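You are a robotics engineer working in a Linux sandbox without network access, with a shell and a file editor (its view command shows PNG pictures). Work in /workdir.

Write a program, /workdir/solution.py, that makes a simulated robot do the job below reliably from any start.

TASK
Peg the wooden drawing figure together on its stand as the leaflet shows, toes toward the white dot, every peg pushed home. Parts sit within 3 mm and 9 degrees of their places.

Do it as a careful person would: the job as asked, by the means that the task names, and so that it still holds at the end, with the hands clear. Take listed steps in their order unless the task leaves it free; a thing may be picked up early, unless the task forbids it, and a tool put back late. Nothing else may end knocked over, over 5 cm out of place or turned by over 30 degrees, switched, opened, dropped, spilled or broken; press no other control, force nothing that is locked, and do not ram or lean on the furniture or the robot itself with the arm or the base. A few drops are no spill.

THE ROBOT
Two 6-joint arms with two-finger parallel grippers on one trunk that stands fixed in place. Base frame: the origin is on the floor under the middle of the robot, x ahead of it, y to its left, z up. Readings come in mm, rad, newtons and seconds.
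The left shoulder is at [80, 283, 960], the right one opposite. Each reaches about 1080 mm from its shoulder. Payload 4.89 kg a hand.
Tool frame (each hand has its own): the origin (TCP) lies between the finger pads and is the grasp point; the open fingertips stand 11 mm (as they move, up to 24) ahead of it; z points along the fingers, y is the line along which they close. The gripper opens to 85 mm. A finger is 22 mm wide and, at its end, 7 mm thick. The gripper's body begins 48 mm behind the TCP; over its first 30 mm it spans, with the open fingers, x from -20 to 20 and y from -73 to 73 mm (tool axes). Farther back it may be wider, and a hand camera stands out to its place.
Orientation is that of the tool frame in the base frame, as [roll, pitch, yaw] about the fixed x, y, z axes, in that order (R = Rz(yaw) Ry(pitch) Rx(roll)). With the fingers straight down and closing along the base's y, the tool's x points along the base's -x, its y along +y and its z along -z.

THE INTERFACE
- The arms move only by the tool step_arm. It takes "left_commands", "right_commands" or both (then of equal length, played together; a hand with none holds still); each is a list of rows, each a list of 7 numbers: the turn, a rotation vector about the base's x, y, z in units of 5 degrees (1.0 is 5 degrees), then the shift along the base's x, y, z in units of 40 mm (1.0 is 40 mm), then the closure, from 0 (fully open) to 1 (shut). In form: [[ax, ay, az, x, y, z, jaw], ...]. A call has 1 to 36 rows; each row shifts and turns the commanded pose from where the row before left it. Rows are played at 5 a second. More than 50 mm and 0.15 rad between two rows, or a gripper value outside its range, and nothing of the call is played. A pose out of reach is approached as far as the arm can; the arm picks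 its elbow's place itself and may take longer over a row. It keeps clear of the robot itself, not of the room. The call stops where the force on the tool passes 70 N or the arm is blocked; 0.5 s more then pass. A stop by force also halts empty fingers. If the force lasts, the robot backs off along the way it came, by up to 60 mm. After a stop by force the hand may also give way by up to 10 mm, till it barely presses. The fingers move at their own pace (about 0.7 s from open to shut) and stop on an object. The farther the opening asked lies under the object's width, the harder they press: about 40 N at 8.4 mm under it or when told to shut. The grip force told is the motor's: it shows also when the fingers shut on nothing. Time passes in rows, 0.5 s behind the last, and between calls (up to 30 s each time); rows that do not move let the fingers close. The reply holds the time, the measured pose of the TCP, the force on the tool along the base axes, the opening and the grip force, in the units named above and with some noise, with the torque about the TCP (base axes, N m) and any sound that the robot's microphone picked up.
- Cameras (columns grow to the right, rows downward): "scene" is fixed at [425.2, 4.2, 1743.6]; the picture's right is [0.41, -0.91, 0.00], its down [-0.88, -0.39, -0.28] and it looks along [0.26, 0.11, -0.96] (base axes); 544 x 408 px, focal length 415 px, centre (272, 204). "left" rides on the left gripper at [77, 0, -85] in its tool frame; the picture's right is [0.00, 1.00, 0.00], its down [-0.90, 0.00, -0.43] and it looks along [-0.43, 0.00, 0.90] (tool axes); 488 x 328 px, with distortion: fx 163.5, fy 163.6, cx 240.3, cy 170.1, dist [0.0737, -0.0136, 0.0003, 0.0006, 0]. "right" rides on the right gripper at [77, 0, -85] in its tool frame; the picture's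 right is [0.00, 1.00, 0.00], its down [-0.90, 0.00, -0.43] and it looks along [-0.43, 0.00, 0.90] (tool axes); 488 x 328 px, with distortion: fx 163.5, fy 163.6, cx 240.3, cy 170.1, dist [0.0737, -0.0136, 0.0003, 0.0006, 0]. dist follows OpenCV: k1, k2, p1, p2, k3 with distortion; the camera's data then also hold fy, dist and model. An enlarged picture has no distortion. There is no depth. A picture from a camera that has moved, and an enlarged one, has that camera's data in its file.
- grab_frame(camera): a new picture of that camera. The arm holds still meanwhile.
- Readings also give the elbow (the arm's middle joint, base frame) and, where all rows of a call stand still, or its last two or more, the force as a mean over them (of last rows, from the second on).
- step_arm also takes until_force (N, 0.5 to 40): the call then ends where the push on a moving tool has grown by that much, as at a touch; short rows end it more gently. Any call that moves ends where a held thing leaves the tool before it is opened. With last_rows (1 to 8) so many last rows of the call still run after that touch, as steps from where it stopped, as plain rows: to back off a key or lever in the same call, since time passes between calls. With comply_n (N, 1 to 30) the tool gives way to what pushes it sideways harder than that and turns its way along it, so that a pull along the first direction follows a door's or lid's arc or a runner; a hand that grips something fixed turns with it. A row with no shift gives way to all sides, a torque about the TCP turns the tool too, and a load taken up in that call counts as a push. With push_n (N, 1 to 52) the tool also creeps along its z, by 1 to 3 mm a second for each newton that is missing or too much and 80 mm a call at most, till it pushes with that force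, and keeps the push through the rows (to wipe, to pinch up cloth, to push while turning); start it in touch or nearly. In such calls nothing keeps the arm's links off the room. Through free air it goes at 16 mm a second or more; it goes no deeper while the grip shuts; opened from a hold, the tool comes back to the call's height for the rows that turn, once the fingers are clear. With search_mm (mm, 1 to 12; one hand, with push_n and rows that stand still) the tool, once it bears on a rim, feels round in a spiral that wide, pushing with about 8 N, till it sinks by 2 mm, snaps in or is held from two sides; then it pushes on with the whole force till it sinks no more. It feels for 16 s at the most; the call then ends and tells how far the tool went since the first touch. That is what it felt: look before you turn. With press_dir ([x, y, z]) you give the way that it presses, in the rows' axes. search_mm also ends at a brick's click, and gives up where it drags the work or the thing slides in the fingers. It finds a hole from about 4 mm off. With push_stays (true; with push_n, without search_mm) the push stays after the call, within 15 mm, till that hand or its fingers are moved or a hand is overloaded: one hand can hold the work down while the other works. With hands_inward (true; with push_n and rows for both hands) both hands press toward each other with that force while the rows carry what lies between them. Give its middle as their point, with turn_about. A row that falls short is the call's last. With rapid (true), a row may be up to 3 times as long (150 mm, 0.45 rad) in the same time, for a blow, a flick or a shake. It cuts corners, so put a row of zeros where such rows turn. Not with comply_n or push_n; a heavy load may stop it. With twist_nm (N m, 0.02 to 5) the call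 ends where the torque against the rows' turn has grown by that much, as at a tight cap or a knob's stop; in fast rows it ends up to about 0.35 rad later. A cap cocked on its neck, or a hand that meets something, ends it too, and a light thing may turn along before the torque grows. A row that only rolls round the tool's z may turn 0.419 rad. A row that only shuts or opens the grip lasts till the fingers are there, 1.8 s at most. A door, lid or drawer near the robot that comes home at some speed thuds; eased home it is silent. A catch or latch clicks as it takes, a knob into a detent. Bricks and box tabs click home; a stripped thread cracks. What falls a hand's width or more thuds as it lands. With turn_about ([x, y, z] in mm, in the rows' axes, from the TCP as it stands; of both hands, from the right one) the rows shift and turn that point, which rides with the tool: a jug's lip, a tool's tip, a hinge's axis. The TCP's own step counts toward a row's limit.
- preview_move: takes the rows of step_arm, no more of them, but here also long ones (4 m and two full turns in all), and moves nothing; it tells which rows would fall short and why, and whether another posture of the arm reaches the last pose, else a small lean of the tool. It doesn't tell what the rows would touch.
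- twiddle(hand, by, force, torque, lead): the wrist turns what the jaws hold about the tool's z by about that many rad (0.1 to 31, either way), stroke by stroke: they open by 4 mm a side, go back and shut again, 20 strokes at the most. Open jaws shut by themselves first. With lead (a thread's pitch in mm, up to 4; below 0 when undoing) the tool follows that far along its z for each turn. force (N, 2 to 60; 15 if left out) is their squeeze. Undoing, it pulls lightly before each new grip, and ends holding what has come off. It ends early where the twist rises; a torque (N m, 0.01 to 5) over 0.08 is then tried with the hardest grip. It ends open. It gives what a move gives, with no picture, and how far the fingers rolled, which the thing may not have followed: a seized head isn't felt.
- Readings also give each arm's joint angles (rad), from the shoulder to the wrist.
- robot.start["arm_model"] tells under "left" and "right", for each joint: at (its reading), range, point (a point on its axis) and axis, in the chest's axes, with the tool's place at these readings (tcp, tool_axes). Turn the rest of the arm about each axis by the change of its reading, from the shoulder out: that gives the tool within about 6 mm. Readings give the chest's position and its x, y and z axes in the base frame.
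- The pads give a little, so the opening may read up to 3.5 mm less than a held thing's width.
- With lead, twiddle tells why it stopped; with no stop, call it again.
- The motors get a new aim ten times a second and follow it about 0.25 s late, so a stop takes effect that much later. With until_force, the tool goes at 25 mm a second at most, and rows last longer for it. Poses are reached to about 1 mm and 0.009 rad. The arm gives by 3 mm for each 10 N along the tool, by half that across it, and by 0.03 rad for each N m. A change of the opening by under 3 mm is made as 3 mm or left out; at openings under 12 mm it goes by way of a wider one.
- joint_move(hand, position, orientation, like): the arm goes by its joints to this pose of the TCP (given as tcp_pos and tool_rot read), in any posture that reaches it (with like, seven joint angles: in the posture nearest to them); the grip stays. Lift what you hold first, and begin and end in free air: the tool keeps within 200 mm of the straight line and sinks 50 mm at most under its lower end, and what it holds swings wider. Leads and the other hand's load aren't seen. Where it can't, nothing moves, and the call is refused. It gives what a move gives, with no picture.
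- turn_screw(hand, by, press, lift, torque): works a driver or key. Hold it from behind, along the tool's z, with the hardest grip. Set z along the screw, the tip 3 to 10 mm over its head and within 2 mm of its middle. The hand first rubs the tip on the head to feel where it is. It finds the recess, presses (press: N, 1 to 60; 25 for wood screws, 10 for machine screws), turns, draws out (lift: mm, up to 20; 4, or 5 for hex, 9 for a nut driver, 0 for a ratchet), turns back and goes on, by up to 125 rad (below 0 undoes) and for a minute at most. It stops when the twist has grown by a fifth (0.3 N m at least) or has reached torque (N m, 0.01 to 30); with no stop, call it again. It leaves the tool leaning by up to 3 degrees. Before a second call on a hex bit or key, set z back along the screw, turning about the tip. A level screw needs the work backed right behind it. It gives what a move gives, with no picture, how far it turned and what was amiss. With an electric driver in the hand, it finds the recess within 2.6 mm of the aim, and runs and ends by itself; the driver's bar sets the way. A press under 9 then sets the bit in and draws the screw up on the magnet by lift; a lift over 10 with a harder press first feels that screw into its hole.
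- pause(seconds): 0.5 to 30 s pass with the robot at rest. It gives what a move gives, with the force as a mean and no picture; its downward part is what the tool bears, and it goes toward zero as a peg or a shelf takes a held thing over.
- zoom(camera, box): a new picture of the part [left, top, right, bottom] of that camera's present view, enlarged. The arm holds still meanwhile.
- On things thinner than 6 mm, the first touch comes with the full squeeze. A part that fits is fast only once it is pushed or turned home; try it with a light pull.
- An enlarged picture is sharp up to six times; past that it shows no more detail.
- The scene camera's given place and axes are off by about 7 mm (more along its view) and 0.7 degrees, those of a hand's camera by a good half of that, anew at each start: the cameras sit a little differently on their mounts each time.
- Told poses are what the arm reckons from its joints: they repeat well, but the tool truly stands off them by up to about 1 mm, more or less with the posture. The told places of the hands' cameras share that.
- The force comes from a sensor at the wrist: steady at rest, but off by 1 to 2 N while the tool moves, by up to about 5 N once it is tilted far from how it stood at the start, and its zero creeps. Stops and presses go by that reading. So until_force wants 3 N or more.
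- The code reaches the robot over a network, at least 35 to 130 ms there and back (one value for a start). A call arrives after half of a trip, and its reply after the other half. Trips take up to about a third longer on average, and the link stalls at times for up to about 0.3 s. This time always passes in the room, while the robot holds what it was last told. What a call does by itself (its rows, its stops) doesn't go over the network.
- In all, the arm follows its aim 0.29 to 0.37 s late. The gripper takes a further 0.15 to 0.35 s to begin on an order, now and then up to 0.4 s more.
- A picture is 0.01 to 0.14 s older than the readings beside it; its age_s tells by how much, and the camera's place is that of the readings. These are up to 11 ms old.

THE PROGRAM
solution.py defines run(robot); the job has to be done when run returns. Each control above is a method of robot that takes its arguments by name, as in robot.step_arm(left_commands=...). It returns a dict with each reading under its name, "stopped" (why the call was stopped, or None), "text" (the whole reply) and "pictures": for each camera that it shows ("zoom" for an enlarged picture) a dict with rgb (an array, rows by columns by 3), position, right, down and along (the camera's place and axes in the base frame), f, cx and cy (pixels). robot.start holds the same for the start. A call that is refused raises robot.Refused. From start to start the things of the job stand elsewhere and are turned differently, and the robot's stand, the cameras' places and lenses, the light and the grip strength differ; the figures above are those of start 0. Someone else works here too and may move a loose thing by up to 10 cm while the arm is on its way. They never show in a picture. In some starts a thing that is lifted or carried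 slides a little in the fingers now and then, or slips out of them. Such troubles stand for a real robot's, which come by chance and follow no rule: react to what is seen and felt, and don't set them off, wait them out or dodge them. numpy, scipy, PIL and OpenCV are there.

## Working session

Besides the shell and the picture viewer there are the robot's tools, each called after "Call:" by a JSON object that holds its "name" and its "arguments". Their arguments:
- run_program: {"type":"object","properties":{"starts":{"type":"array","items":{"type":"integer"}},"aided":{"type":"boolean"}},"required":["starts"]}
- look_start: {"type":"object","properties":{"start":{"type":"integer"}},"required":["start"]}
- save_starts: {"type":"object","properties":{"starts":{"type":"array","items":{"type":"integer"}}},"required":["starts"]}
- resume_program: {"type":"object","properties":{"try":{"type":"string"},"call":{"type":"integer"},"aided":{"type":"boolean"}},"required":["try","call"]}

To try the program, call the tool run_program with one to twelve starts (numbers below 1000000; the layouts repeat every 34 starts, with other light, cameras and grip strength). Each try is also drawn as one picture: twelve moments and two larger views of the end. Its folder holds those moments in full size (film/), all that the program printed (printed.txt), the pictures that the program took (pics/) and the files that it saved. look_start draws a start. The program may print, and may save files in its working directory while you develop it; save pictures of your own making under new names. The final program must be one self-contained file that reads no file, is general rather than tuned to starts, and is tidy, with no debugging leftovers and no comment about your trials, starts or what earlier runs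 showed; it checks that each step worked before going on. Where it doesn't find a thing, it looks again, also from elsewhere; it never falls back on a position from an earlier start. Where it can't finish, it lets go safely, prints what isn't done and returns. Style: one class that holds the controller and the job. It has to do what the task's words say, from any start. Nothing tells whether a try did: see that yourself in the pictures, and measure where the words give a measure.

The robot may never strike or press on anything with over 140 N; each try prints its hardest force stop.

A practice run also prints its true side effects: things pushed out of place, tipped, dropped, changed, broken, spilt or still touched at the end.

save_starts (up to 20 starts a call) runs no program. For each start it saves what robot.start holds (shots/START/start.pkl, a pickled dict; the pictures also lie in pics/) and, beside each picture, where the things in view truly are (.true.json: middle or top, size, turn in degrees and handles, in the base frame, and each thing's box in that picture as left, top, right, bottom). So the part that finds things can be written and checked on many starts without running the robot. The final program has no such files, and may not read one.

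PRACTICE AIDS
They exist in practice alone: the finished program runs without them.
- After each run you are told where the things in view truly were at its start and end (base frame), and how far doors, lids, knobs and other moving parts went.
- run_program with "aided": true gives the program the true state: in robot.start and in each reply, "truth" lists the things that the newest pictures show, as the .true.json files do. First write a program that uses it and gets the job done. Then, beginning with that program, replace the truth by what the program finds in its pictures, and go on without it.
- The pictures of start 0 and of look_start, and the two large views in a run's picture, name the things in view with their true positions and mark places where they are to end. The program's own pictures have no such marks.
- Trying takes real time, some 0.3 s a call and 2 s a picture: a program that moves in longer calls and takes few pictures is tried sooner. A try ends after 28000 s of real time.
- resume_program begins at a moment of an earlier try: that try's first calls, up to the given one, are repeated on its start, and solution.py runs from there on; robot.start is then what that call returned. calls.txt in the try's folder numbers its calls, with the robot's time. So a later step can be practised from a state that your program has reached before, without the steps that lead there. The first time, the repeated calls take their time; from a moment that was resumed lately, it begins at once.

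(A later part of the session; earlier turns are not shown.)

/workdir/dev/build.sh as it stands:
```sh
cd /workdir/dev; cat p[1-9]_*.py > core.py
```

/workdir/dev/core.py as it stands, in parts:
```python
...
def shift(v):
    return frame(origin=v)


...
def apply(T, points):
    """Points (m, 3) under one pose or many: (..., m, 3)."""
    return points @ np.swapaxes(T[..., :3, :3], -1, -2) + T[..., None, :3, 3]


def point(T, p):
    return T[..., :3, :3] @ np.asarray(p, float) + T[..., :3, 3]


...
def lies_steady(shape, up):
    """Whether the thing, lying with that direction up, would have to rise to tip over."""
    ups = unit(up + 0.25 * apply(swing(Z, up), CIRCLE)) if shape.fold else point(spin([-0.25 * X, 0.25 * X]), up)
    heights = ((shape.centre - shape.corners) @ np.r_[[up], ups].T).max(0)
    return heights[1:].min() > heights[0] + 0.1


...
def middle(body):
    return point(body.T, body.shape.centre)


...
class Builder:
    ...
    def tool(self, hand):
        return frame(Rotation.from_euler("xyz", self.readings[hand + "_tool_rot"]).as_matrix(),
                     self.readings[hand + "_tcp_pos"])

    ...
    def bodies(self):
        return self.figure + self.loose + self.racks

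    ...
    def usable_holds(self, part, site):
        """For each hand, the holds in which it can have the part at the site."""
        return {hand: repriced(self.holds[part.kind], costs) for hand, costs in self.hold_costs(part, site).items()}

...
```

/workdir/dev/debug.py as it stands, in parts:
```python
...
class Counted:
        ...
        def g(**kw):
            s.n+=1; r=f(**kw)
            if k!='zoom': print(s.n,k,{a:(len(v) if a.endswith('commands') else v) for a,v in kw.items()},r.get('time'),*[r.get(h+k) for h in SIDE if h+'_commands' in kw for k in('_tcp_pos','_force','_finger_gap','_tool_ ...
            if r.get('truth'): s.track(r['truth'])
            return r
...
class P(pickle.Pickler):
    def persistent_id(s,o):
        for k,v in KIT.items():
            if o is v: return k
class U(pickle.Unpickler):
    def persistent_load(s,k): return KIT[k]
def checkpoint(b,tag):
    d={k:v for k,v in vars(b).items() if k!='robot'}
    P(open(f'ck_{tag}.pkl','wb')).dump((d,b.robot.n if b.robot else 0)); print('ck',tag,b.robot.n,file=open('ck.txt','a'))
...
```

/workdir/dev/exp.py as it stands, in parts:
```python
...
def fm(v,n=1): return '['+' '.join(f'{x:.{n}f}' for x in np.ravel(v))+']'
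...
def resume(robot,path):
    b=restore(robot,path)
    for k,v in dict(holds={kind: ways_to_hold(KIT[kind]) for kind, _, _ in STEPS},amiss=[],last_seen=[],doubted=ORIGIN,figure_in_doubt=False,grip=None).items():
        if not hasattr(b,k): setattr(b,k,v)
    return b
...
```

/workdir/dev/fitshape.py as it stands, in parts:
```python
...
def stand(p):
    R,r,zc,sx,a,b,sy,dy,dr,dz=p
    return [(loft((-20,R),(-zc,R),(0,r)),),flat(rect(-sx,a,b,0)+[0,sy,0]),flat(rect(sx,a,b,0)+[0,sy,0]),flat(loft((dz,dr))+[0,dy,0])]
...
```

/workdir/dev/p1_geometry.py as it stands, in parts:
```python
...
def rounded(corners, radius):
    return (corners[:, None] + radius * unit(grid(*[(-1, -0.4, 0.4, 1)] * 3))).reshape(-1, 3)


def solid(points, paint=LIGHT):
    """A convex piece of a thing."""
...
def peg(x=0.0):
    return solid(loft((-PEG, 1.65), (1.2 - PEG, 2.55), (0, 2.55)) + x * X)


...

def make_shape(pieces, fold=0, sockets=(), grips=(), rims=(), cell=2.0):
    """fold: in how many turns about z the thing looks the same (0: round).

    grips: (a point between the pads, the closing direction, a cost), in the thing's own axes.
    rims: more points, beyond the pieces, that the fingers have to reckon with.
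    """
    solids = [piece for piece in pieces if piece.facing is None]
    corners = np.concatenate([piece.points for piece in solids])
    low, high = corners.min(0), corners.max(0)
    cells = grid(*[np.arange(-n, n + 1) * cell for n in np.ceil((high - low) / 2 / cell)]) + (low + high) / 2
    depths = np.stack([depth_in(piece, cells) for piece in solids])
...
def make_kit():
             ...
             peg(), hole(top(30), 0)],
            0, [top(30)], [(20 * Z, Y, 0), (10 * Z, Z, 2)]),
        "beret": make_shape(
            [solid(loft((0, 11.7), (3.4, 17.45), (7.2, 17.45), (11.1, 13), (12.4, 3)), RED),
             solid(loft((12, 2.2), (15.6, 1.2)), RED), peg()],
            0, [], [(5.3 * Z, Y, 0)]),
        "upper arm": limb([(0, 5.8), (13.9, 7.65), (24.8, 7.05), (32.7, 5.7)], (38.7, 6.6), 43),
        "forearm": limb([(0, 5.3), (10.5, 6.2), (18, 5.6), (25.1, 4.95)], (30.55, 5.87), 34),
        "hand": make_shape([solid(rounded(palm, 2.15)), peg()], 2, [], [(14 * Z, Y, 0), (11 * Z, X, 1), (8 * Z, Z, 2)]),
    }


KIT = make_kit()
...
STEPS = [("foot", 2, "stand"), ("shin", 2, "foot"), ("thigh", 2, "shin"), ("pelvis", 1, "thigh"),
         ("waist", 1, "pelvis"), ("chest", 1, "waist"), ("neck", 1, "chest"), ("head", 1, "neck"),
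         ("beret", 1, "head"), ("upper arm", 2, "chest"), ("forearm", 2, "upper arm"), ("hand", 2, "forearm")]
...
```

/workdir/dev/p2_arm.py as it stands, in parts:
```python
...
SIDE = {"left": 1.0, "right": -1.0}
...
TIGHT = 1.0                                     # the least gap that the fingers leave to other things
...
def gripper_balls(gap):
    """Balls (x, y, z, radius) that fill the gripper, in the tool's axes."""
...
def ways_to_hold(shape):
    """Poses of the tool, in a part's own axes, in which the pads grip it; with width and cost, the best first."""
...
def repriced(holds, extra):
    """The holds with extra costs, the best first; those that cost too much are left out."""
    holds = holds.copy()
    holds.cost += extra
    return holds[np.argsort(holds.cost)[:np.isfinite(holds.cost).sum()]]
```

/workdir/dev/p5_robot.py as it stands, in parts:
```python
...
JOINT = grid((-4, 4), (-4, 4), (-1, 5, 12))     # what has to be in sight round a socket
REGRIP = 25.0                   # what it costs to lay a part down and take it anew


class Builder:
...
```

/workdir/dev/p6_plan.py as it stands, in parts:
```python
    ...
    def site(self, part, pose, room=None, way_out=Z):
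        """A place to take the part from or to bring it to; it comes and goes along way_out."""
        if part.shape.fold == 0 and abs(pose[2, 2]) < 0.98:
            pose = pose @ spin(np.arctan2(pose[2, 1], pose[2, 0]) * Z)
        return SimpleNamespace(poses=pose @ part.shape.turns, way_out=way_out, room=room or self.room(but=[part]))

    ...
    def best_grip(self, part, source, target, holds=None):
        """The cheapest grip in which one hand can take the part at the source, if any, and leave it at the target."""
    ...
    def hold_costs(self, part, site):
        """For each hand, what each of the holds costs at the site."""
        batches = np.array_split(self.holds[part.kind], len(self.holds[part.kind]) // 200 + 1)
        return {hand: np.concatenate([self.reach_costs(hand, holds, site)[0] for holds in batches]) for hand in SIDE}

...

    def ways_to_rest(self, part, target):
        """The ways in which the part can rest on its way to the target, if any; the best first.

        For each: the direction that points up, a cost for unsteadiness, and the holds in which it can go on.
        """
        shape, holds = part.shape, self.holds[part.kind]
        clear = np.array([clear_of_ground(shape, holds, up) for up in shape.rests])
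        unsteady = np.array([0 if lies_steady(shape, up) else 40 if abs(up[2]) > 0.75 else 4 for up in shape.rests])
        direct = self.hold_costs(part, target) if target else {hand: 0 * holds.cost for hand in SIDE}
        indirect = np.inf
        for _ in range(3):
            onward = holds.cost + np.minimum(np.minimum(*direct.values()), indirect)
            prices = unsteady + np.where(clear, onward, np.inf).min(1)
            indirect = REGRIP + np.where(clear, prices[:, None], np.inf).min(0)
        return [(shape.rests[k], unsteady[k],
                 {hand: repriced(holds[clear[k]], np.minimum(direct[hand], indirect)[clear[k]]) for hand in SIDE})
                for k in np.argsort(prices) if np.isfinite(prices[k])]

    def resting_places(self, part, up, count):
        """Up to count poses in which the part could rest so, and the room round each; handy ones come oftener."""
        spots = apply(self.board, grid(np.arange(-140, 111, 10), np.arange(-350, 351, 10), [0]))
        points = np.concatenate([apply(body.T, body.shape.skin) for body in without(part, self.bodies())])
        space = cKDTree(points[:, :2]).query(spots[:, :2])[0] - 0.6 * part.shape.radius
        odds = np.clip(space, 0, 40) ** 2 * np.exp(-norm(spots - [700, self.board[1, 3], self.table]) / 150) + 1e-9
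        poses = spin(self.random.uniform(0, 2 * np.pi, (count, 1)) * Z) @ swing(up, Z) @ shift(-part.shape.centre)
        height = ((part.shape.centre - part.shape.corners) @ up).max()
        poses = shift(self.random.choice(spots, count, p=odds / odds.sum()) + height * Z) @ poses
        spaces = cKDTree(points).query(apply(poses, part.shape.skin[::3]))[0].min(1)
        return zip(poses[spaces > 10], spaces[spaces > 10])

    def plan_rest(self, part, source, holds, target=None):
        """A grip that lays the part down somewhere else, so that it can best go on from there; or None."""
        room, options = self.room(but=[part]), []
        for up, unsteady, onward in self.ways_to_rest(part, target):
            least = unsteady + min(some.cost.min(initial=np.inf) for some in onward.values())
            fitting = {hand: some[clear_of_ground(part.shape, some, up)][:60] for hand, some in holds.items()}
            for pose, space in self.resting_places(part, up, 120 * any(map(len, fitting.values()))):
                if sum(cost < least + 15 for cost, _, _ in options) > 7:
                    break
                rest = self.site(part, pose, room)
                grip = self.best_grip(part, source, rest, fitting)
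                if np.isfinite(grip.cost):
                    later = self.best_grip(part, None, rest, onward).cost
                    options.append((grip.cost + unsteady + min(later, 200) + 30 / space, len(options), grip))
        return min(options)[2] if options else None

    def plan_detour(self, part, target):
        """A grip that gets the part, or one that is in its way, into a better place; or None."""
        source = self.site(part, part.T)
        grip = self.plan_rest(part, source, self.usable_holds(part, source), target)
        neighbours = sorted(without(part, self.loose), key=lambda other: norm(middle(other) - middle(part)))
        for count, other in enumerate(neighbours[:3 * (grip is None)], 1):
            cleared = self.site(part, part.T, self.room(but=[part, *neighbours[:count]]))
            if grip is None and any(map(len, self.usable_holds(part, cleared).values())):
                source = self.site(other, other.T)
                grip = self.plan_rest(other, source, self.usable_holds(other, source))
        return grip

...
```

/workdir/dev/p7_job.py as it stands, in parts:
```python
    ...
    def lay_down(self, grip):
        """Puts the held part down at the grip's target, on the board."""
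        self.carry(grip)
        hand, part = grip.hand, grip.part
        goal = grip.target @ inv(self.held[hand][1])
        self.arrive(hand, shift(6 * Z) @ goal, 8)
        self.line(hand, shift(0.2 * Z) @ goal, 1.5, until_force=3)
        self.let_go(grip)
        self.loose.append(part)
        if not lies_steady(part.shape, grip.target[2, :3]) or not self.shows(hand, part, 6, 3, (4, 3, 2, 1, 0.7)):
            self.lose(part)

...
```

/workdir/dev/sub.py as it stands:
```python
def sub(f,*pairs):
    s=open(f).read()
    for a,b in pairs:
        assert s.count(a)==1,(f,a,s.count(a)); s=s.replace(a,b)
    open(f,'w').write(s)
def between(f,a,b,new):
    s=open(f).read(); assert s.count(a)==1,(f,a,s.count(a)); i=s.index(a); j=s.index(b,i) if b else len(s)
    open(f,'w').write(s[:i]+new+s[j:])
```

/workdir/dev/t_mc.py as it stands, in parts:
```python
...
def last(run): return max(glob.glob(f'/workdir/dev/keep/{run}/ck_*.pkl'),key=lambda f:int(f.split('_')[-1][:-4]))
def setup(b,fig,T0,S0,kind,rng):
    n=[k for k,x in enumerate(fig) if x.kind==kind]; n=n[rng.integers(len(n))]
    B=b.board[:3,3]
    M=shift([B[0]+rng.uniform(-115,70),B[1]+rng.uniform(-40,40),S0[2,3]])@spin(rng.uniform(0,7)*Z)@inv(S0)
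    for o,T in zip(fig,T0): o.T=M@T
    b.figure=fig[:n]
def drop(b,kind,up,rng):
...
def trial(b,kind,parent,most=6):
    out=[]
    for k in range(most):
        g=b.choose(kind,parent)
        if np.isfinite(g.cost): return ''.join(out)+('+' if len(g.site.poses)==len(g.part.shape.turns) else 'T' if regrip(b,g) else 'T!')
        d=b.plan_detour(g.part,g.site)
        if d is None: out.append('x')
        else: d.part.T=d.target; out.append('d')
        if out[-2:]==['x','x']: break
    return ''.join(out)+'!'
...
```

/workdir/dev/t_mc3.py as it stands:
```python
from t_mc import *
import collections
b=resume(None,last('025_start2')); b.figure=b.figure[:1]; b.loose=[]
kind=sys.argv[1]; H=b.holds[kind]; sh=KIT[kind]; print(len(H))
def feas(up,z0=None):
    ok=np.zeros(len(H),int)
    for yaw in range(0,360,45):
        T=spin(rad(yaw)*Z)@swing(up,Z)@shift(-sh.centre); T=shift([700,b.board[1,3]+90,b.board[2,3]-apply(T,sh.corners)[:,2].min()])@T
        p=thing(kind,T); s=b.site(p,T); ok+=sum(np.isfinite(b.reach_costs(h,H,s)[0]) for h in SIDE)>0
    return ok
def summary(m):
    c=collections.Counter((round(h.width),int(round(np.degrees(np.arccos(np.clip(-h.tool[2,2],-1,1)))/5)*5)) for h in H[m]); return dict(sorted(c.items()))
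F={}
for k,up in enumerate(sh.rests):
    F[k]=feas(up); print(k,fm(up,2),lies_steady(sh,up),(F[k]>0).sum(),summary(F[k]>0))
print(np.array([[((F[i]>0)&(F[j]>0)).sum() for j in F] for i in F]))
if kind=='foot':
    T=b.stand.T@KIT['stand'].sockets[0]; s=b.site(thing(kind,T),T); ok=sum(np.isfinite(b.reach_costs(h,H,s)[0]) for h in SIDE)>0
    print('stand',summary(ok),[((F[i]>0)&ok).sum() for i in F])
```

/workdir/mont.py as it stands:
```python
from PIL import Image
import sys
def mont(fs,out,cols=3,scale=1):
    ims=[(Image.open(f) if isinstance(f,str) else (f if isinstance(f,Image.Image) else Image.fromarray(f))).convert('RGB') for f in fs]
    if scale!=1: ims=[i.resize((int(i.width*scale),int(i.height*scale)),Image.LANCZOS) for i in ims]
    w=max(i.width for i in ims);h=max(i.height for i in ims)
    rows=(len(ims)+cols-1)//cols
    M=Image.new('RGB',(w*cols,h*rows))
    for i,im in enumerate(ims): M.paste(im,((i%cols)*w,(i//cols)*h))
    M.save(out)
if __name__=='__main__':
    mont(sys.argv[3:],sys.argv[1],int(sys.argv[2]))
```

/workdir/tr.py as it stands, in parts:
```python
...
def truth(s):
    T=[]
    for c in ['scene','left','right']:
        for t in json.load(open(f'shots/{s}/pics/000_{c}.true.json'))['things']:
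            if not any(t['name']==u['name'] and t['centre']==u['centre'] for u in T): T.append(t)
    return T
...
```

```bash
cd /workdir; cat tr.py; python - <<'E'
from tr import *
import os
for s in sorted(map(int,os.listdir('shots'))):
    try: t=truth(s)
    except Exception as e: print(s,e); continue
    th=t['things'] if isinstance(t,dict) and 'things' in t else t
    th=list(th.values()) if isinstance(th,dict) else th
    print(s,[(x['name'],x.get('tilt'),x['centre'][2]) for x in th if x.get('tilt',0)>10])
E
cd dev; python t_mc3.py neck; python t_mc3.py beret; python t_mc3.py hand
```

```text
import json,glob,collections
def truth(s):
    T=[]
    for c in ['scene','left','right']:
        for t in json.load(open(f'shots/{s}/pics/000_{c}.true.json'))['things']:
            if not any(t['name']==u['name'] and t['centre']==u['centre'] for u in T): T.append(t)
    return T
if __name__=='__main__':
    D=collections.defaultdict(list)
    for s in range(20):
        T=truth(s)
        print(s,len(T),[t['name'] for t in T if 'wooden' not in t['name']])
        for t in T: D[t['name']].append((s,t['centre'],t['yaw'],t['tilt'],t['foot_top_z'],t['size']))
    for k,v in D.items():
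        print(k, v[0][-1])
        for x in v: print('   ',x[0],[int(a) for a in x[1]],int(x[2]),x[3],[int(a) for a in x[4]],end=';')
        print()
0 [('wooden thigh', 86, 747.0), ('wooden thigh', 86, 747.0)]
1 [('wooden thigh', 86, 747.0), ('wooden thigh', 86, 739.0)]
2 [('wooden thigh', 86, 747.0), ('wooden thigh', 86, 747.0), ('wooden chest', 76, 751.0)]
3 [('wooden thigh', 86, 747.0), ('wooden thigh', 86, 747.0), ('waist ball', 180, 744.0), ('red beret', 40, 748.0), ('wooden upper arm', 94, 745.0)]
4 [('wooden thigh', 86, 747.0), ('wooden thigh', 86, 748.0), ('red beret', 40, 748.0)]
5 [('wooden foot', 90, 746.0), ('wooden thigh', 86, 747.0), ('wooden thigh', 86, 747.0), ('wooden chest', 86, 743.0)]
6 [('wooden thigh', 86, 747.0), ('wooden thigh', 86, 747.0)]
7 [('wooden foot', 90, 738.0), ('wooden thigh', 86, 747.0), ('red beret', 40, 748.0)]
8 [('wooden thigh', 86, 747.0)]
9 [('wooden thigh', 86, 747.0), ('wooden thigh', 86, 747.0), ('wooden pelvis', 101, 752.0)]
10 [('wooden thigh', 86, 747.0), ('wooden thigh', 86, 747.0), ('wooden chest', 82, 751.0)]
11 [('wooden thigh', 86, 747.0), ('wooden thigh', 97, 749.0), ('red beret', 40, 748.0)]
12 [('wooden thigh', 86, 747.0), ('wooden thigh', 86, 747.0), ('red beret', 40, 748.0)]
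13 [('wooden thigh', 86, 747.0), ('wooden thigh', 86, 747.0), ('waist ball', 63, 738.0)]
14 [('wooden thigh', 86, 747.0), ('wooden thigh', 86, 747.0)]
15 [('wooden thigh', 86, 747.0), ('wooden thigh', 72, 752.0), ('wooden neck', 94, 745.0)]
16 [('wooden thigh', 86, 747.0), ('wooden thigh', 86, 739.0), ('wooden pelvis', 101, 752.0)]
17 [('wooden thigh', 86, 747.0), ('wooden thigh', 86, 747.0)]
18 [('wooden thigh', 86, 747.0), ('wooden chest', 82, 751.0)]
19 [('wooden thigh', 86, 747.0), ('wooden thigh', 86, 747.0), ('wooden pelvis', 93, 752.0), ('red beret', 40, 748.0)]
34 [('wooden thigh', 86, 747.0), ('wooden thigh', 86, 747.0)]
35 [('wooden thigh', 86, 747.0), ('wooden thigh', 86, 739.0)]
36 [('wooden thigh', 86, 747.0), ('wooden thigh', 86, 747.0), ('wooden chest', 76, 751.0)]
37 [('wooden thigh', 86, 747.0), ('wooden thigh', 86, 747.0), ('waist ball', 180, 744.0), ('red beret', 40, 748.0), ('wooden upper arm', 94, 745.0)]
38 [('wooden thigh', 86, 747.0), ('wooden thigh', 86, 748.0), ('red beret', 40, 748.0)]
39 [('wooden foot', 90, 746.0), ('wooden thigh', 86, 747.0), ('wooden thigh', 86, 747.0), ('wooden chest', 86, 743.0)]
40 [('wooden thigh', 86, 747.0), ('wooden thigh', 86, 747.0)]
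41 [('wooden foot', 90, 738.0), ('wooden thigh', 86, 747.0), ('red beret', 40, 748.0)]
42 [('wooden thigh', 86, 747.0)]
43 [('wooden thigh', 86, 747.0), ('wooden thigh', 86, 747.0), ('wooden pelvis', 101, 752.0)]
44 [('wooden thigh', 86, 747.0), ('wooden thigh', 86, 747.0), ('wooden chest', 82, 751.0)]
45 [('wooden thigh', 86, 747.0), ('wooden thigh', 97, 749.0), ('red beret', 40, 748.0)]
46 [('wooden thigh', 86, 747.0), ('wooden thigh', 86, 747.0), ('red beret', 40, 748.0)]
47 [('wooden thigh', 86, 747.0), ('wooden thigh', 86, 747.0), ('waist ball', 63, 738.0)]
48 [('wooden thigh', 86, 747.0), ('wooden thigh', 86, 747.0)]
49 [('wooden thigh', 86, 747.0), ('wooden thigh', 72, 752.0), ('wooden neck', 94, 745.0)]
50 [('wooden thigh', 86, 747.0), ('wooden thigh', 86, 739.0), ('wooden pelvis', 101, 752.0)]
51 [('wooden thigh', 86, 747.0), ('wooden thigh', 86, 747.0)]
52 [('wooden thigh', 86, 747.0), ('wooden chest', 82, 751.0)]
53 [('wooden thigh', 86, 747.0), ('wooden thigh', 86, 747.0), ('wooden pelvis', 93, 752.0), ('red beret', 40, 748.0)]
324
0 [0.00 1.00 -0.06] True 46 {(13, 30): 2, (13, 45): 2, (13, 90): 2, (13, 105): 4, (13, 120): 2, (13, 135): 2, (15, 60): 2, (15, 75): 2, (15, 90): 12, (15, 105): 4, (24, 90): 12}
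1 [0.00 0.00 -1.00] True 6 {(15, 120): 2, (15, 135): 4}
2 [0.00 0.00 1.00] False 86 {(13, 0): 18, (13, 15): 12, (13, 30): 12, (13, 45): 12, (13, 60): 5, (13, 75): 1, (15, 0): 12, (15, 15): 6, (15, 30): 2, (15, 45): 4, (15, 60): 2}
[[46  0  4]
 [ 0  6  0]
 [ 4  0 86]]
240
0 [0.00 0.36 -0.93] True 20 {(35, 90): 1, (35, 105): 4, (35, 120): 6, (35, 135): 9}
1 [0.00 0.00 -1.00] False 7 {(35, 120): 3, (35, 135): 4}
2 [0.00 0.65 0.76] True 98 {(35, 0): 16, (35, 15): 15, (35, 30): 14, (35, 45): 14, (35, 60): 14, (35, 75): 10, (35, 90): 10, (35, 105): 5}
3 [0.00 0.00 1.00] False 64 {(35, 0): 18, (35, 15): 16, (35, 30): 14, (35, 45): 10, (35, 60): 6}
4 [0.00 1.00 -0.00] False 129 {(35, 30): 7, (35, 45): 18, (35, 60): 16, (35, 75): 18, (35, 90): 18, (35, 105): 18, (35, 120): 16, (35, 135): 18}
[[ 20   6   0   0  19]
 [  6   7   0   0   6]
 [  0   0  98  56  53]
 [  0   0  56  64  16]
 [ 19   6  53  16 129]]
1056
0 [0.00 1.00 -0.00] True 12 {(15, 90): 6, (36, 90): 6}
1 [0.99 0.00 -0.11] True 70 {(8, 30): 2, (8, 40): 2, (8, 45): 2, (8, 55): 2, (8, 60): 2, (8, 70): 2, (8, 75): 2, (8, 80): 6, (8, 90): 8, (8, 100): 12, (8, 105): 8, (8, 110): 6, (8, 120): 2, (8, 130): 2, (8, 135): 2, (36, 90): 10}
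2 [0.97 0.00 0.25] False 100 {(8, 10): 2, (8, 15): 2, (8, 25): 4, (8, 30): 4, (8, 40): 4, (8, 45): 4, (8, 55): 6, (8, 60): 8, (8, 70): 10, (8, 75): 12, (8, 80): 12, (8, 90): 8, (8, 100): 6, (8, 105): 4, (8, 110): 4, (8, 120): 4, (8, 130): 4, (8, 135): 2}
3 [0.00 0.00 -1.00] True 56 {(8, 110): 4, (8, 120): 4, (8, 130): 8, (8, 135): 8, (15, 110): 6, (15, 120): 6, (15, 130): 10, (15, 135): 10}
4 [0.00 -0.00 1.00] False 390 {(8, 0): 24, (8, 10): 24, (8, 15): 24, (8, 25): 22, (8, 30): 22, (8, 40): 22, (8, 45): 22, (8, 55): 22, (8, 60): 13, (8, 70): 11, (15, 0): 24, (15, 10): 22, (15, 15): 20, (15, 25): 20, (15, 30): 20, (15, 40): 20, (15, 45): 18, (15, 55): 20, (15, 60): 10, (15, 70): 10}
[[ 12   0   0   0   0]
 [  0  70  45   0  10]
 [  0  45 100   0  36]
 [  0   0   0  56   0]
 [  0  10  36   0 390]]
```

```bash
cd /workdir/dev; cat sub.py; python - <<'E'
from sub import *
between('p2_arm.py','\n\n\n\ndef clear_of_ground','def repriced','''


def ground_gaps(shape, holds, up):
    """How far each hold keeps the gripper off the level ground on which the part rests with that direction up."""
    ups, gaps = up @ shape.turns[:, :3, :3], np.zeros(len(holds))
    for width in np.unique(holds.width.round()):
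        some, balls = holds.width.round() == width, gripper_balls(width)
        heights = apply(holds.tool[some], balls[:, :3]) @ ups.T - balls[:, 3:]
        gaps[some] = heights.min(1).max(1) - (shape.corners @ up).min()
    return gaps


''')
E
tail -25 p2_arm.py
```

```text
def sub(f,*pairs):
    s=open(f).read()
    for a,b in pairs:
        assert s.count(a)==1,(f,a,s.count(a)); s=s.replace(a,b)
    open(f,'w').write(s)
def between(f,a,b,new):
    s=open(f).read(); assert s.count(a)==1,(f,a,s.count(a)); i=s.index(a); j=s.index(b,i) if b else len(s)
    open(f,'w').write(s[:i]+new+s[j:])
            if (norm(apply(inv(tool), shape.skin[::3])[:, None] - balls[:, :3]) - balls[:, 3]).min() > 2:
                contact = centre + axes @ ([-aside, mid, depth] + np.insert(np.concatenate(sides).mean(0), 1, 0))
                price = (cost + 0.06 * abs(aside) + 3 / depth + flare + 0.02 * norm(contact - shape.centre)
                         + 0.3 * (lean / 90) ** 2 * (not endwise))
                holds += [(tool @ spin(turn * Z), width, contact, price) for turn in (0, np.pi)]
    layout = [("tool", float, (4, 4)), ("width", float), ("contact", float, 3), ("cost", float)]
    return np.array(sorted(holds, key=lambda hold: hold[3]), layout).view(np.recarray)



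def ground_gaps(shape, holds, up):
    """How far each hold keeps the gripper off the level ground on which the part rests with that direction up."""
    ups, gaps = up @ shape.turns[:, :3, :3], np.zeros(len(holds))
    for width in np.unique(holds.width.round()):
        some, balls = holds.width.round() == width, gripper_balls(width)
        heights = apply(holds.tool[some], balls[:, :3]) @ ups.T - balls[:, 3:]
        gaps[some] = heights.min(1).max(1) - (shape.corners @ up).min()
    return gaps


def repriced(holds, extra):
    """The holds with extra costs, the best first; those that cost too much are left out."""
    holds = holds.copy()
    holds.cost += extra
    return holds[np.argsort(holds.cost)[:np.isfinite(holds.cost).sum()]]
```

```bash
cd /workdir/dev; python - <<'E'
from sub import *
sub('p2_arm.py',('.view(np.recarray)\n\n\n\ndef ground','.view(np.recarray)\n\n\ndef ground'))
sub('p5_robot.py',('''take it anew
''','''take it anew
FALL = 4.0                      # how high over the board a part is let go if the fingers can get no lower
'''))
between('p6_plan.py','    def ways_to_rest','    def resting_places','''    def ways_to_rest(self, part, target):
        """The ways in which the part can rest on its way to the target, if any; the best first.

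        For each: the direction that points up, a cost for unsteadiness, and the holds in which it can go on.
        """
        shape, holds = part.shape, self.holds[part.kind]
        gaps = np.array([ground_gaps(shape, holds, up) for up in shape.rests])
        clear = gaps > TIGHT
        laying = np.select([clear, gaps + FALL > TIGHT], [REGRIP, REGRIP + 4 * FALL], np.inf)
        unsteady = np.array([0 if lies_steady(shape, up) else 40 if abs(up[2]) > 0.75 else 4 for up in shape.rests])
        direct = self.hold_costs(part, target) if target else {hand: 0 * holds.cost for hand in SIDE}
        indirect = np.inf
        for _ in range(3):
            onward = holds.cost + np.minimum(np.minimum(*direct.values()), indirect)
            prices = unsteady + np.where(clear, onward, np.inf).min(1)
            indirect = (prices[:, None] + laying).min(0)
        return [(shape.rests[k], unsteady[k],
                 {hand: repriced(holds[clear[k]], np.minimum(direct[hand], indirect)[clear[k]]) for hand in SIDE})
                for k in np.argsort(prices) if np.isfinite(prices[k])]

''')
between('p6_plan.py','    def plan_rest','    def plan_detour','''    def plan_rest(self, part, source, holds, target=None):
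        """A grip that lays the part down somewhere else, so that it can best go on from there; or None."""
        room, options = self.room(but=[part]), []
        for fall, (up, unsteady, onward) in itertools.product((0, FALL), self.ways_to_rest(part, target)):
            least = 4 * fall + unsteady + min(some.cost.min(initial=np.inf) for some in onward.values())
            fitting = {hand: some[ground_gaps(part.shape, some, up) + fall > TIGHT][:60] for hand, some in holds.items()}
            for pose, space in self.resting_places(part, up, 120 * any(map(len, fitting.values()))):
                if sum(cost < least + 15 for cost, _, _ in options) > 7:
                    break
                grip = self.best_grip(part, source, self.site(part, shift(fall * Z) @ pose, room), fitting)
                if np.isfinite(grip.cost):
                    later = min(self.best_grip(part, None, self.site(part, pose, room), onward).cost, 200)
                    grip.stays = not (fall or unsteady)
                    options.append((grip.cost + 4 * fall + unsteady + later + 30 / space, len(options), grip))
        return min(options)[2] if options else None

''')
sub('p7_job.py',('if not lies_steady(part.shape, grip.target[2, :3]) or not self.shows','if not grip.stays or not self.shows'))
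sub('t_mc.py',("else: d.part.T=d.target; out.append('d')","else:\n            low=apply(d.target,d.part.shape.corners)[:,2].min()-b.board[2,3]; d.part.T=shift(-low*Z)@d.target; out.append('f' if low>1 else 'd')"))
E
sh build.sh; (timeout 560 python t_mc.py 1 10 neck beret > /tmp/a.txt 2>&1 &) ; timeout 560 python t_mc.py 1 10 hand > /tmp/b.txt 2>&1; sleep 20; cat /tmp/a.txt /tmp/b.txt
```

```text
neck [0.00 1.00 -0.06] steady + d+ + d+ + d+ d+ + + + 14s
neck [0.00 0.00 -1.00] steady f+ f+ f+ f+ df+ f+ f+ f+ f+ f+ 33s
neck [0.00 0.00 1.00] wobbly + + + + + + + + + + 3s
beret [0.00 0.36 -0.93] steady + + + + + + d+ + + + 6s
beret [0.00 0.00 -1.00] wobbly d+ + d+ d+ d+ d+ d+ d+ d+ + 27s
beret [0.00 0.65 0.76] steady + + + + + + + + + + 2s
beret [0.00 0.00 1.00] wobbly + + + + + + + + + + 2s
beret [0.00 1.00 -0.00] wobbly + + + + + + + + + + 2s
hand [0.00 1.00 -0.00] steady + xx! dT d+ + T + T + xx! 37s
hand [0.99 0.00 -0.11] steady T d+ + T + T + + + + 10s
hand [0.97 0.00 0.25] wobbly + + + xx! + + + T + T 14s
hand [0.00 0.00 -1.00] steady + + T + f+ + T + dT + 21s
hand [0.00 -0.00 1.00] wobbly + + + + + + + + + + 2s
```

```bash
cd /workdir/dev; cat > t_mc5.py <<'E'
from t_mc import *
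rng=np.random.default_rng(int(sys.argv[1])); N=int(sys.argv[2]); kind=sys.argv[3]; up=KIT[kind].rests[int(sys.argv[4])]
bs=[resume(None,last(r)) for r in ('025_start2','025_start13')]
base=[(b,list(b.figure),[x.T.copy() for x in b.figure],b.stand.T.copy()) for b in bs]
for k in range(N):
    b,fig,T0,S0=base[k%2]; b.loose=[]; setup(b,fig,T0,S0,kind,rng); p=drop(b,kind,up,rng); b.loose=[p]
    n={h:len(v) for h,v in b.usable_holds(p,b.site(p,p.T)).items()}
    if sum(n.values())==0:
        pts=apply(p.T,p.shape.skin)
        print(k,fm(middle(p),0),'on board',fm(point(inv(b.board),middle(p)),0),'from stand',fm(middle(p)-b.stand.T[:3,3],0),'near',{x.kind:round(cKDTree(apply(x.T,x.shape.skin)).query(pts)[0].min()) for x in sorted(b.bodies(),key=lambda x:-cKDTree(apply(x.T,x.shape.skin)).query(pts)[0].min())[-2:]},'furn',round(cKDTree(b.furniture).query(pts)[0].min()))
E
python t_mc5.py 1 80 hand 0 > /tmp/a.txt & python t_mc5.py 1 80 forearm 0 > /tmp/b.txt; wait; cat /tmp/a.txt; echo; cat /tmp/b.txt
```

```text
1 [890 -23 742] on board [65 27 4] from stand [104 23 -16] near {'stand': 27, 'hand': 0} furn 118
9 [787 12 742] on board [-38 62 4] from stand [30 96 -16] near {'stand': 24, 'hand': 0} furn 220
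11 [963 -121 742] on board [138 -71 4] from stand [125 -71 -16] near {'rack': 48, 'hand': 0} furn 50
12 [820 15 742] on board [44 16 4] from stand [136 -3 -16] near {'stand': 57, 'hand': 0} furn 132
13 [971 136 742] on board [146 186 4] from stand [188 151 -16] near {'rack': 11, 'hand': 0} furn 30
16 [734 -92 742] on board [-41 -92 4] from stand [-38 -117 -16] near {'rack': 27, 'hand': 0} furn 224
17 [897 -29 742] on board [72 21 4] from stand [163 43 -16] near {'stand': 94, 'hand': 0} furn 105
23 [950 38 742] on board [125 88 4] from stand [76 103 -16] near {'rack': 26, 'hand': 0} furn 56
25 [956 -159 742] on board [132 -108 4] from stand [235 -146 -16] near {'rack': 11, 'hand': 0} furn 54
26 [773 -1 742] on board [-3 -1 4] from stand [82 17 -16] near {'stand': 13, 'hand': 0} furn 185
30 [748 -89 742] on board [-28 -89 4] from stand [-1 -92 -16] near {'stand': 22, 'hand': 0} furn 197
31 [752 -19 742] on board [-73 31 4] from stand [-50 68 -16] near {'stand': 8, 'hand': 0} furn 261
33 [962 55 742] on board [137 105 4] from stand [180 96 -16] near {'rack': 22, 'hand': 0} furn 41
40 [838 -102 742] on board [62 -101 4] from stand [173 -75 -16] near {'rack': 20, 'hand': 0} furn 116
45 [918 -37 742] on board [93 13 4] from stand [168 39 -16] near {'stand': 97, 'hand': 0} furn 92
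47 [880 -62 742] on board [55 -12 4] from stand [77 -46 -16] near {'stand': 20, 'hand': 0} furn 127
51 [952 15 742] on board [128 65 4] from stand [122 75 -16] near {'rack': 51, 'hand': 0} furn 59
56 [910 -99 742] on board [135 -99 4] from stand [78 -72 -16] near {'rack': 20, 'hand': 0} furn 41
58 [902 -39 742] on board [127 -39 4] from stand [162 -70 -16] near {'rack': 81, 'hand': 0} furn 44
62 [880 -28 742] on board [105 -28 4] from stand [189 6 -16] near {'rack': 95, 'hand': 0} furn 65
63 [965 102 742] on board [140 152 4] from stand [96 161 -16] near {'rack': 12, 'hand': 0} furn 42
66 [858 -27 742] on board [82 -27 4] from stand [126 -56 -16] near {'stand': 59, 'hand': 0} furn 93
73 [966 181 742] on board [141 231 4] from stand [135 262 -16] near {'rack': 10, 'hand': 0} furn 37
77 [970 18 742] on board [146 69 4] from stand [192 98 -16] near {'rack': 52, 'hand': 0} furn 33
79 [959 63 742] on board [134 113 4] from stand [138 145 -16] near {'rack': 14, 'hand': 0} furn 46

65 [969 -36 744] on board [145 14 6] from stand [257 3 -14] near {'rack': 93, 'forearm': 0} furn 47
```

```bash
cd /workdir/dev; python - <<'E'
from exp import *
import copy,collections
sh=KIT['hand']
for off in (-1.3,1.3,-2,2):
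  for z in (8,11,14):
    s2=copy.copy(sh); s2.grips=[(z*Z+off*Y,X,1)]; H=ways_to_hold(s2); g=ground_gaps(s2,H,sh.rests[0])
    m=g>TIGHT+0.3
    print(off,z,len(H),[f'L{np.degrees(np.arccos(-h.tool[2,2])):.0f}/x{point(inv(h.tool),h.contact)[0]:.0f}/g{x:.1f}/c{h.cost:.1f}' for h,x in zip(H[m],g[m]) if h.tool[0,1]>0])
E
```

```text
-1.3 8 344 ['L90/x4/g2.6/c2.5', 'L90/x-3/g2.6/c3.0']
-1.3 11 450 ['L90/x1/g2.6/c2.5', 'L68/x8/g1.4/c2.8', 'L75/x8/g1.8/c2.9', 'L82/x8/g2.2/c2.9', 'L90/x-6/g2.6/c3.0', 'L112/x-6/g1.4/c3.1']
-1.3 14 430 ['L90/x-2/g2.6/c2.5', 'L90/x5/g2.6/c3.0', 'L90/x-7/g2.6/c3.2', 'L98/x-7/g2.2/c3.2', 'L105/x-7/g1.8/c3.3', 'L112/x-8/g1.4/c3.3']
1.3 8 384 []
1.3 11 456 []
1.3 14 456 []
-2 8 328 ['L82/x4/g2.0/c2.5']
-2 11 400 ['L135/x-7/g1.4/c3.3']
-2 14 408 []
2 8 392 []
2 11 456 []
2 14 456 []
```

```bash
cd /workdir/dev; python - <<'E'
from sub import *
sub('p1_geometry.py',('''make_shape([solid(rounded(palm, 2.15)), peg()], 2, [], [(14 * Z, Y, 0), (11 * Z, X, 1), (8 * Z, Z, 2)]),''','''make_shape(
            [solid(rounded(palm, 2.15)), peg()],
            2, [], [(14 * Z, Y, 0), (11 * Z, X, 1), (8 * Z, Z, 2), *[(z * Z - 1.3 * Y, X, 2) for z in (11, 14)]]),'''))
sub('exp.py',("    for k,v in dict(holds={kind: ways_to_hold(KIT[kind]) for kind, _, _ in STEPS},","    b.holds={kind: ways_to_hold(KIT[kind]) for kind, _, _ in STEPS}\n    for k,v in dict("))
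E
sh build.sh; python t_mc5.py 1 80 hand 0 > /tmp/a.txt & timeout 500 python t_mc.py 2 16 hand > /tmp/b.txt; wait; cat /tmp/a.txt; echo; cat /tmp/b.txt
```

```text
1 [890 -23 742] on board [65 27 4] from stand [104 23 -16] near {'stand': 27, 'hand': 0} furn 118
12 [820 15 742] on board [44 16 4] from stand [136 -3 -16] near {'stand': 57, 'hand': 0} furn 132
13 [971 136 742] on board [146 186 4] from stand [188 151 -16] near {'rack': 11, 'hand': 0} furn 30
26 [773 -1 742] on board [-3 -1 4] from stand [82 17 -16] near {'stand': 13, 'hand': 0} furn 185
33 [962 55 742] on board [137 105 4] from stand [180 96 -16] near {'rack': 22, 'hand': 0} furn 41
47 [880 -62 742] on board [55 -12 4] from stand [77 -46 -16] near {'stand': 20, 'hand': 0} furn 127
62 [880 -28 742] on board [105 -28 4] from stand [189 6 -16] near {'rack': 95, 'hand': 0} furn 65
63 [965 102 742] on board [140 152 4] from stand [96 161 -16] near {'rack': 12, 'hand': 0} furn 42
66 [858 -27 742] on board [82 -27 4] from stand [126 -56 -16] near {'stand': 59, 'hand': 0} furn 93
73 [966 181 742] on board [141 231 4] from stand [135 262 -16] near {'rack': 10, 'hand': 0} furn 37
79 [959 63 742] on board [134 113 4] from stand [138 145 -16] near {'rack': 14, 'hand': 0} furn 46

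hand [0.00 1.00 -0.00] steady T + xx! T + T + + d+ + xx! + + + + xx! 63s
hand [0.99 0.00 -0.11] steady + + + + + + + + + T + + xx! + + + 30s
hand [0.97 0.00 0.25] wobbly + + + + + + + + + + + + + T + + 6s
hand [0.00 0.00 -1.00] steady d+ f+ T d+ + T + + T + + + + d+ + + 45s
hand [0.00 -0.00 1.00] wobbly + + + + + + + + + + + + + + + + 5s
```

```bash
cd /workdir/dev; python - <<'E'
from sub import *
sub('debug.py',("""            if o is v: return k
""","""            if o is v: return k
        if isinstance(o,SimpleNamespace) and hasattr(o,'cloud'): return 'room'
"""),("def persistent_load(s,k): return KIT[k]","def persistent_load(s,k): return KIT.get(k)"),("if k!='robot'}","if k not in('robot','holds')}"))
E
```

```text
(no output)
```

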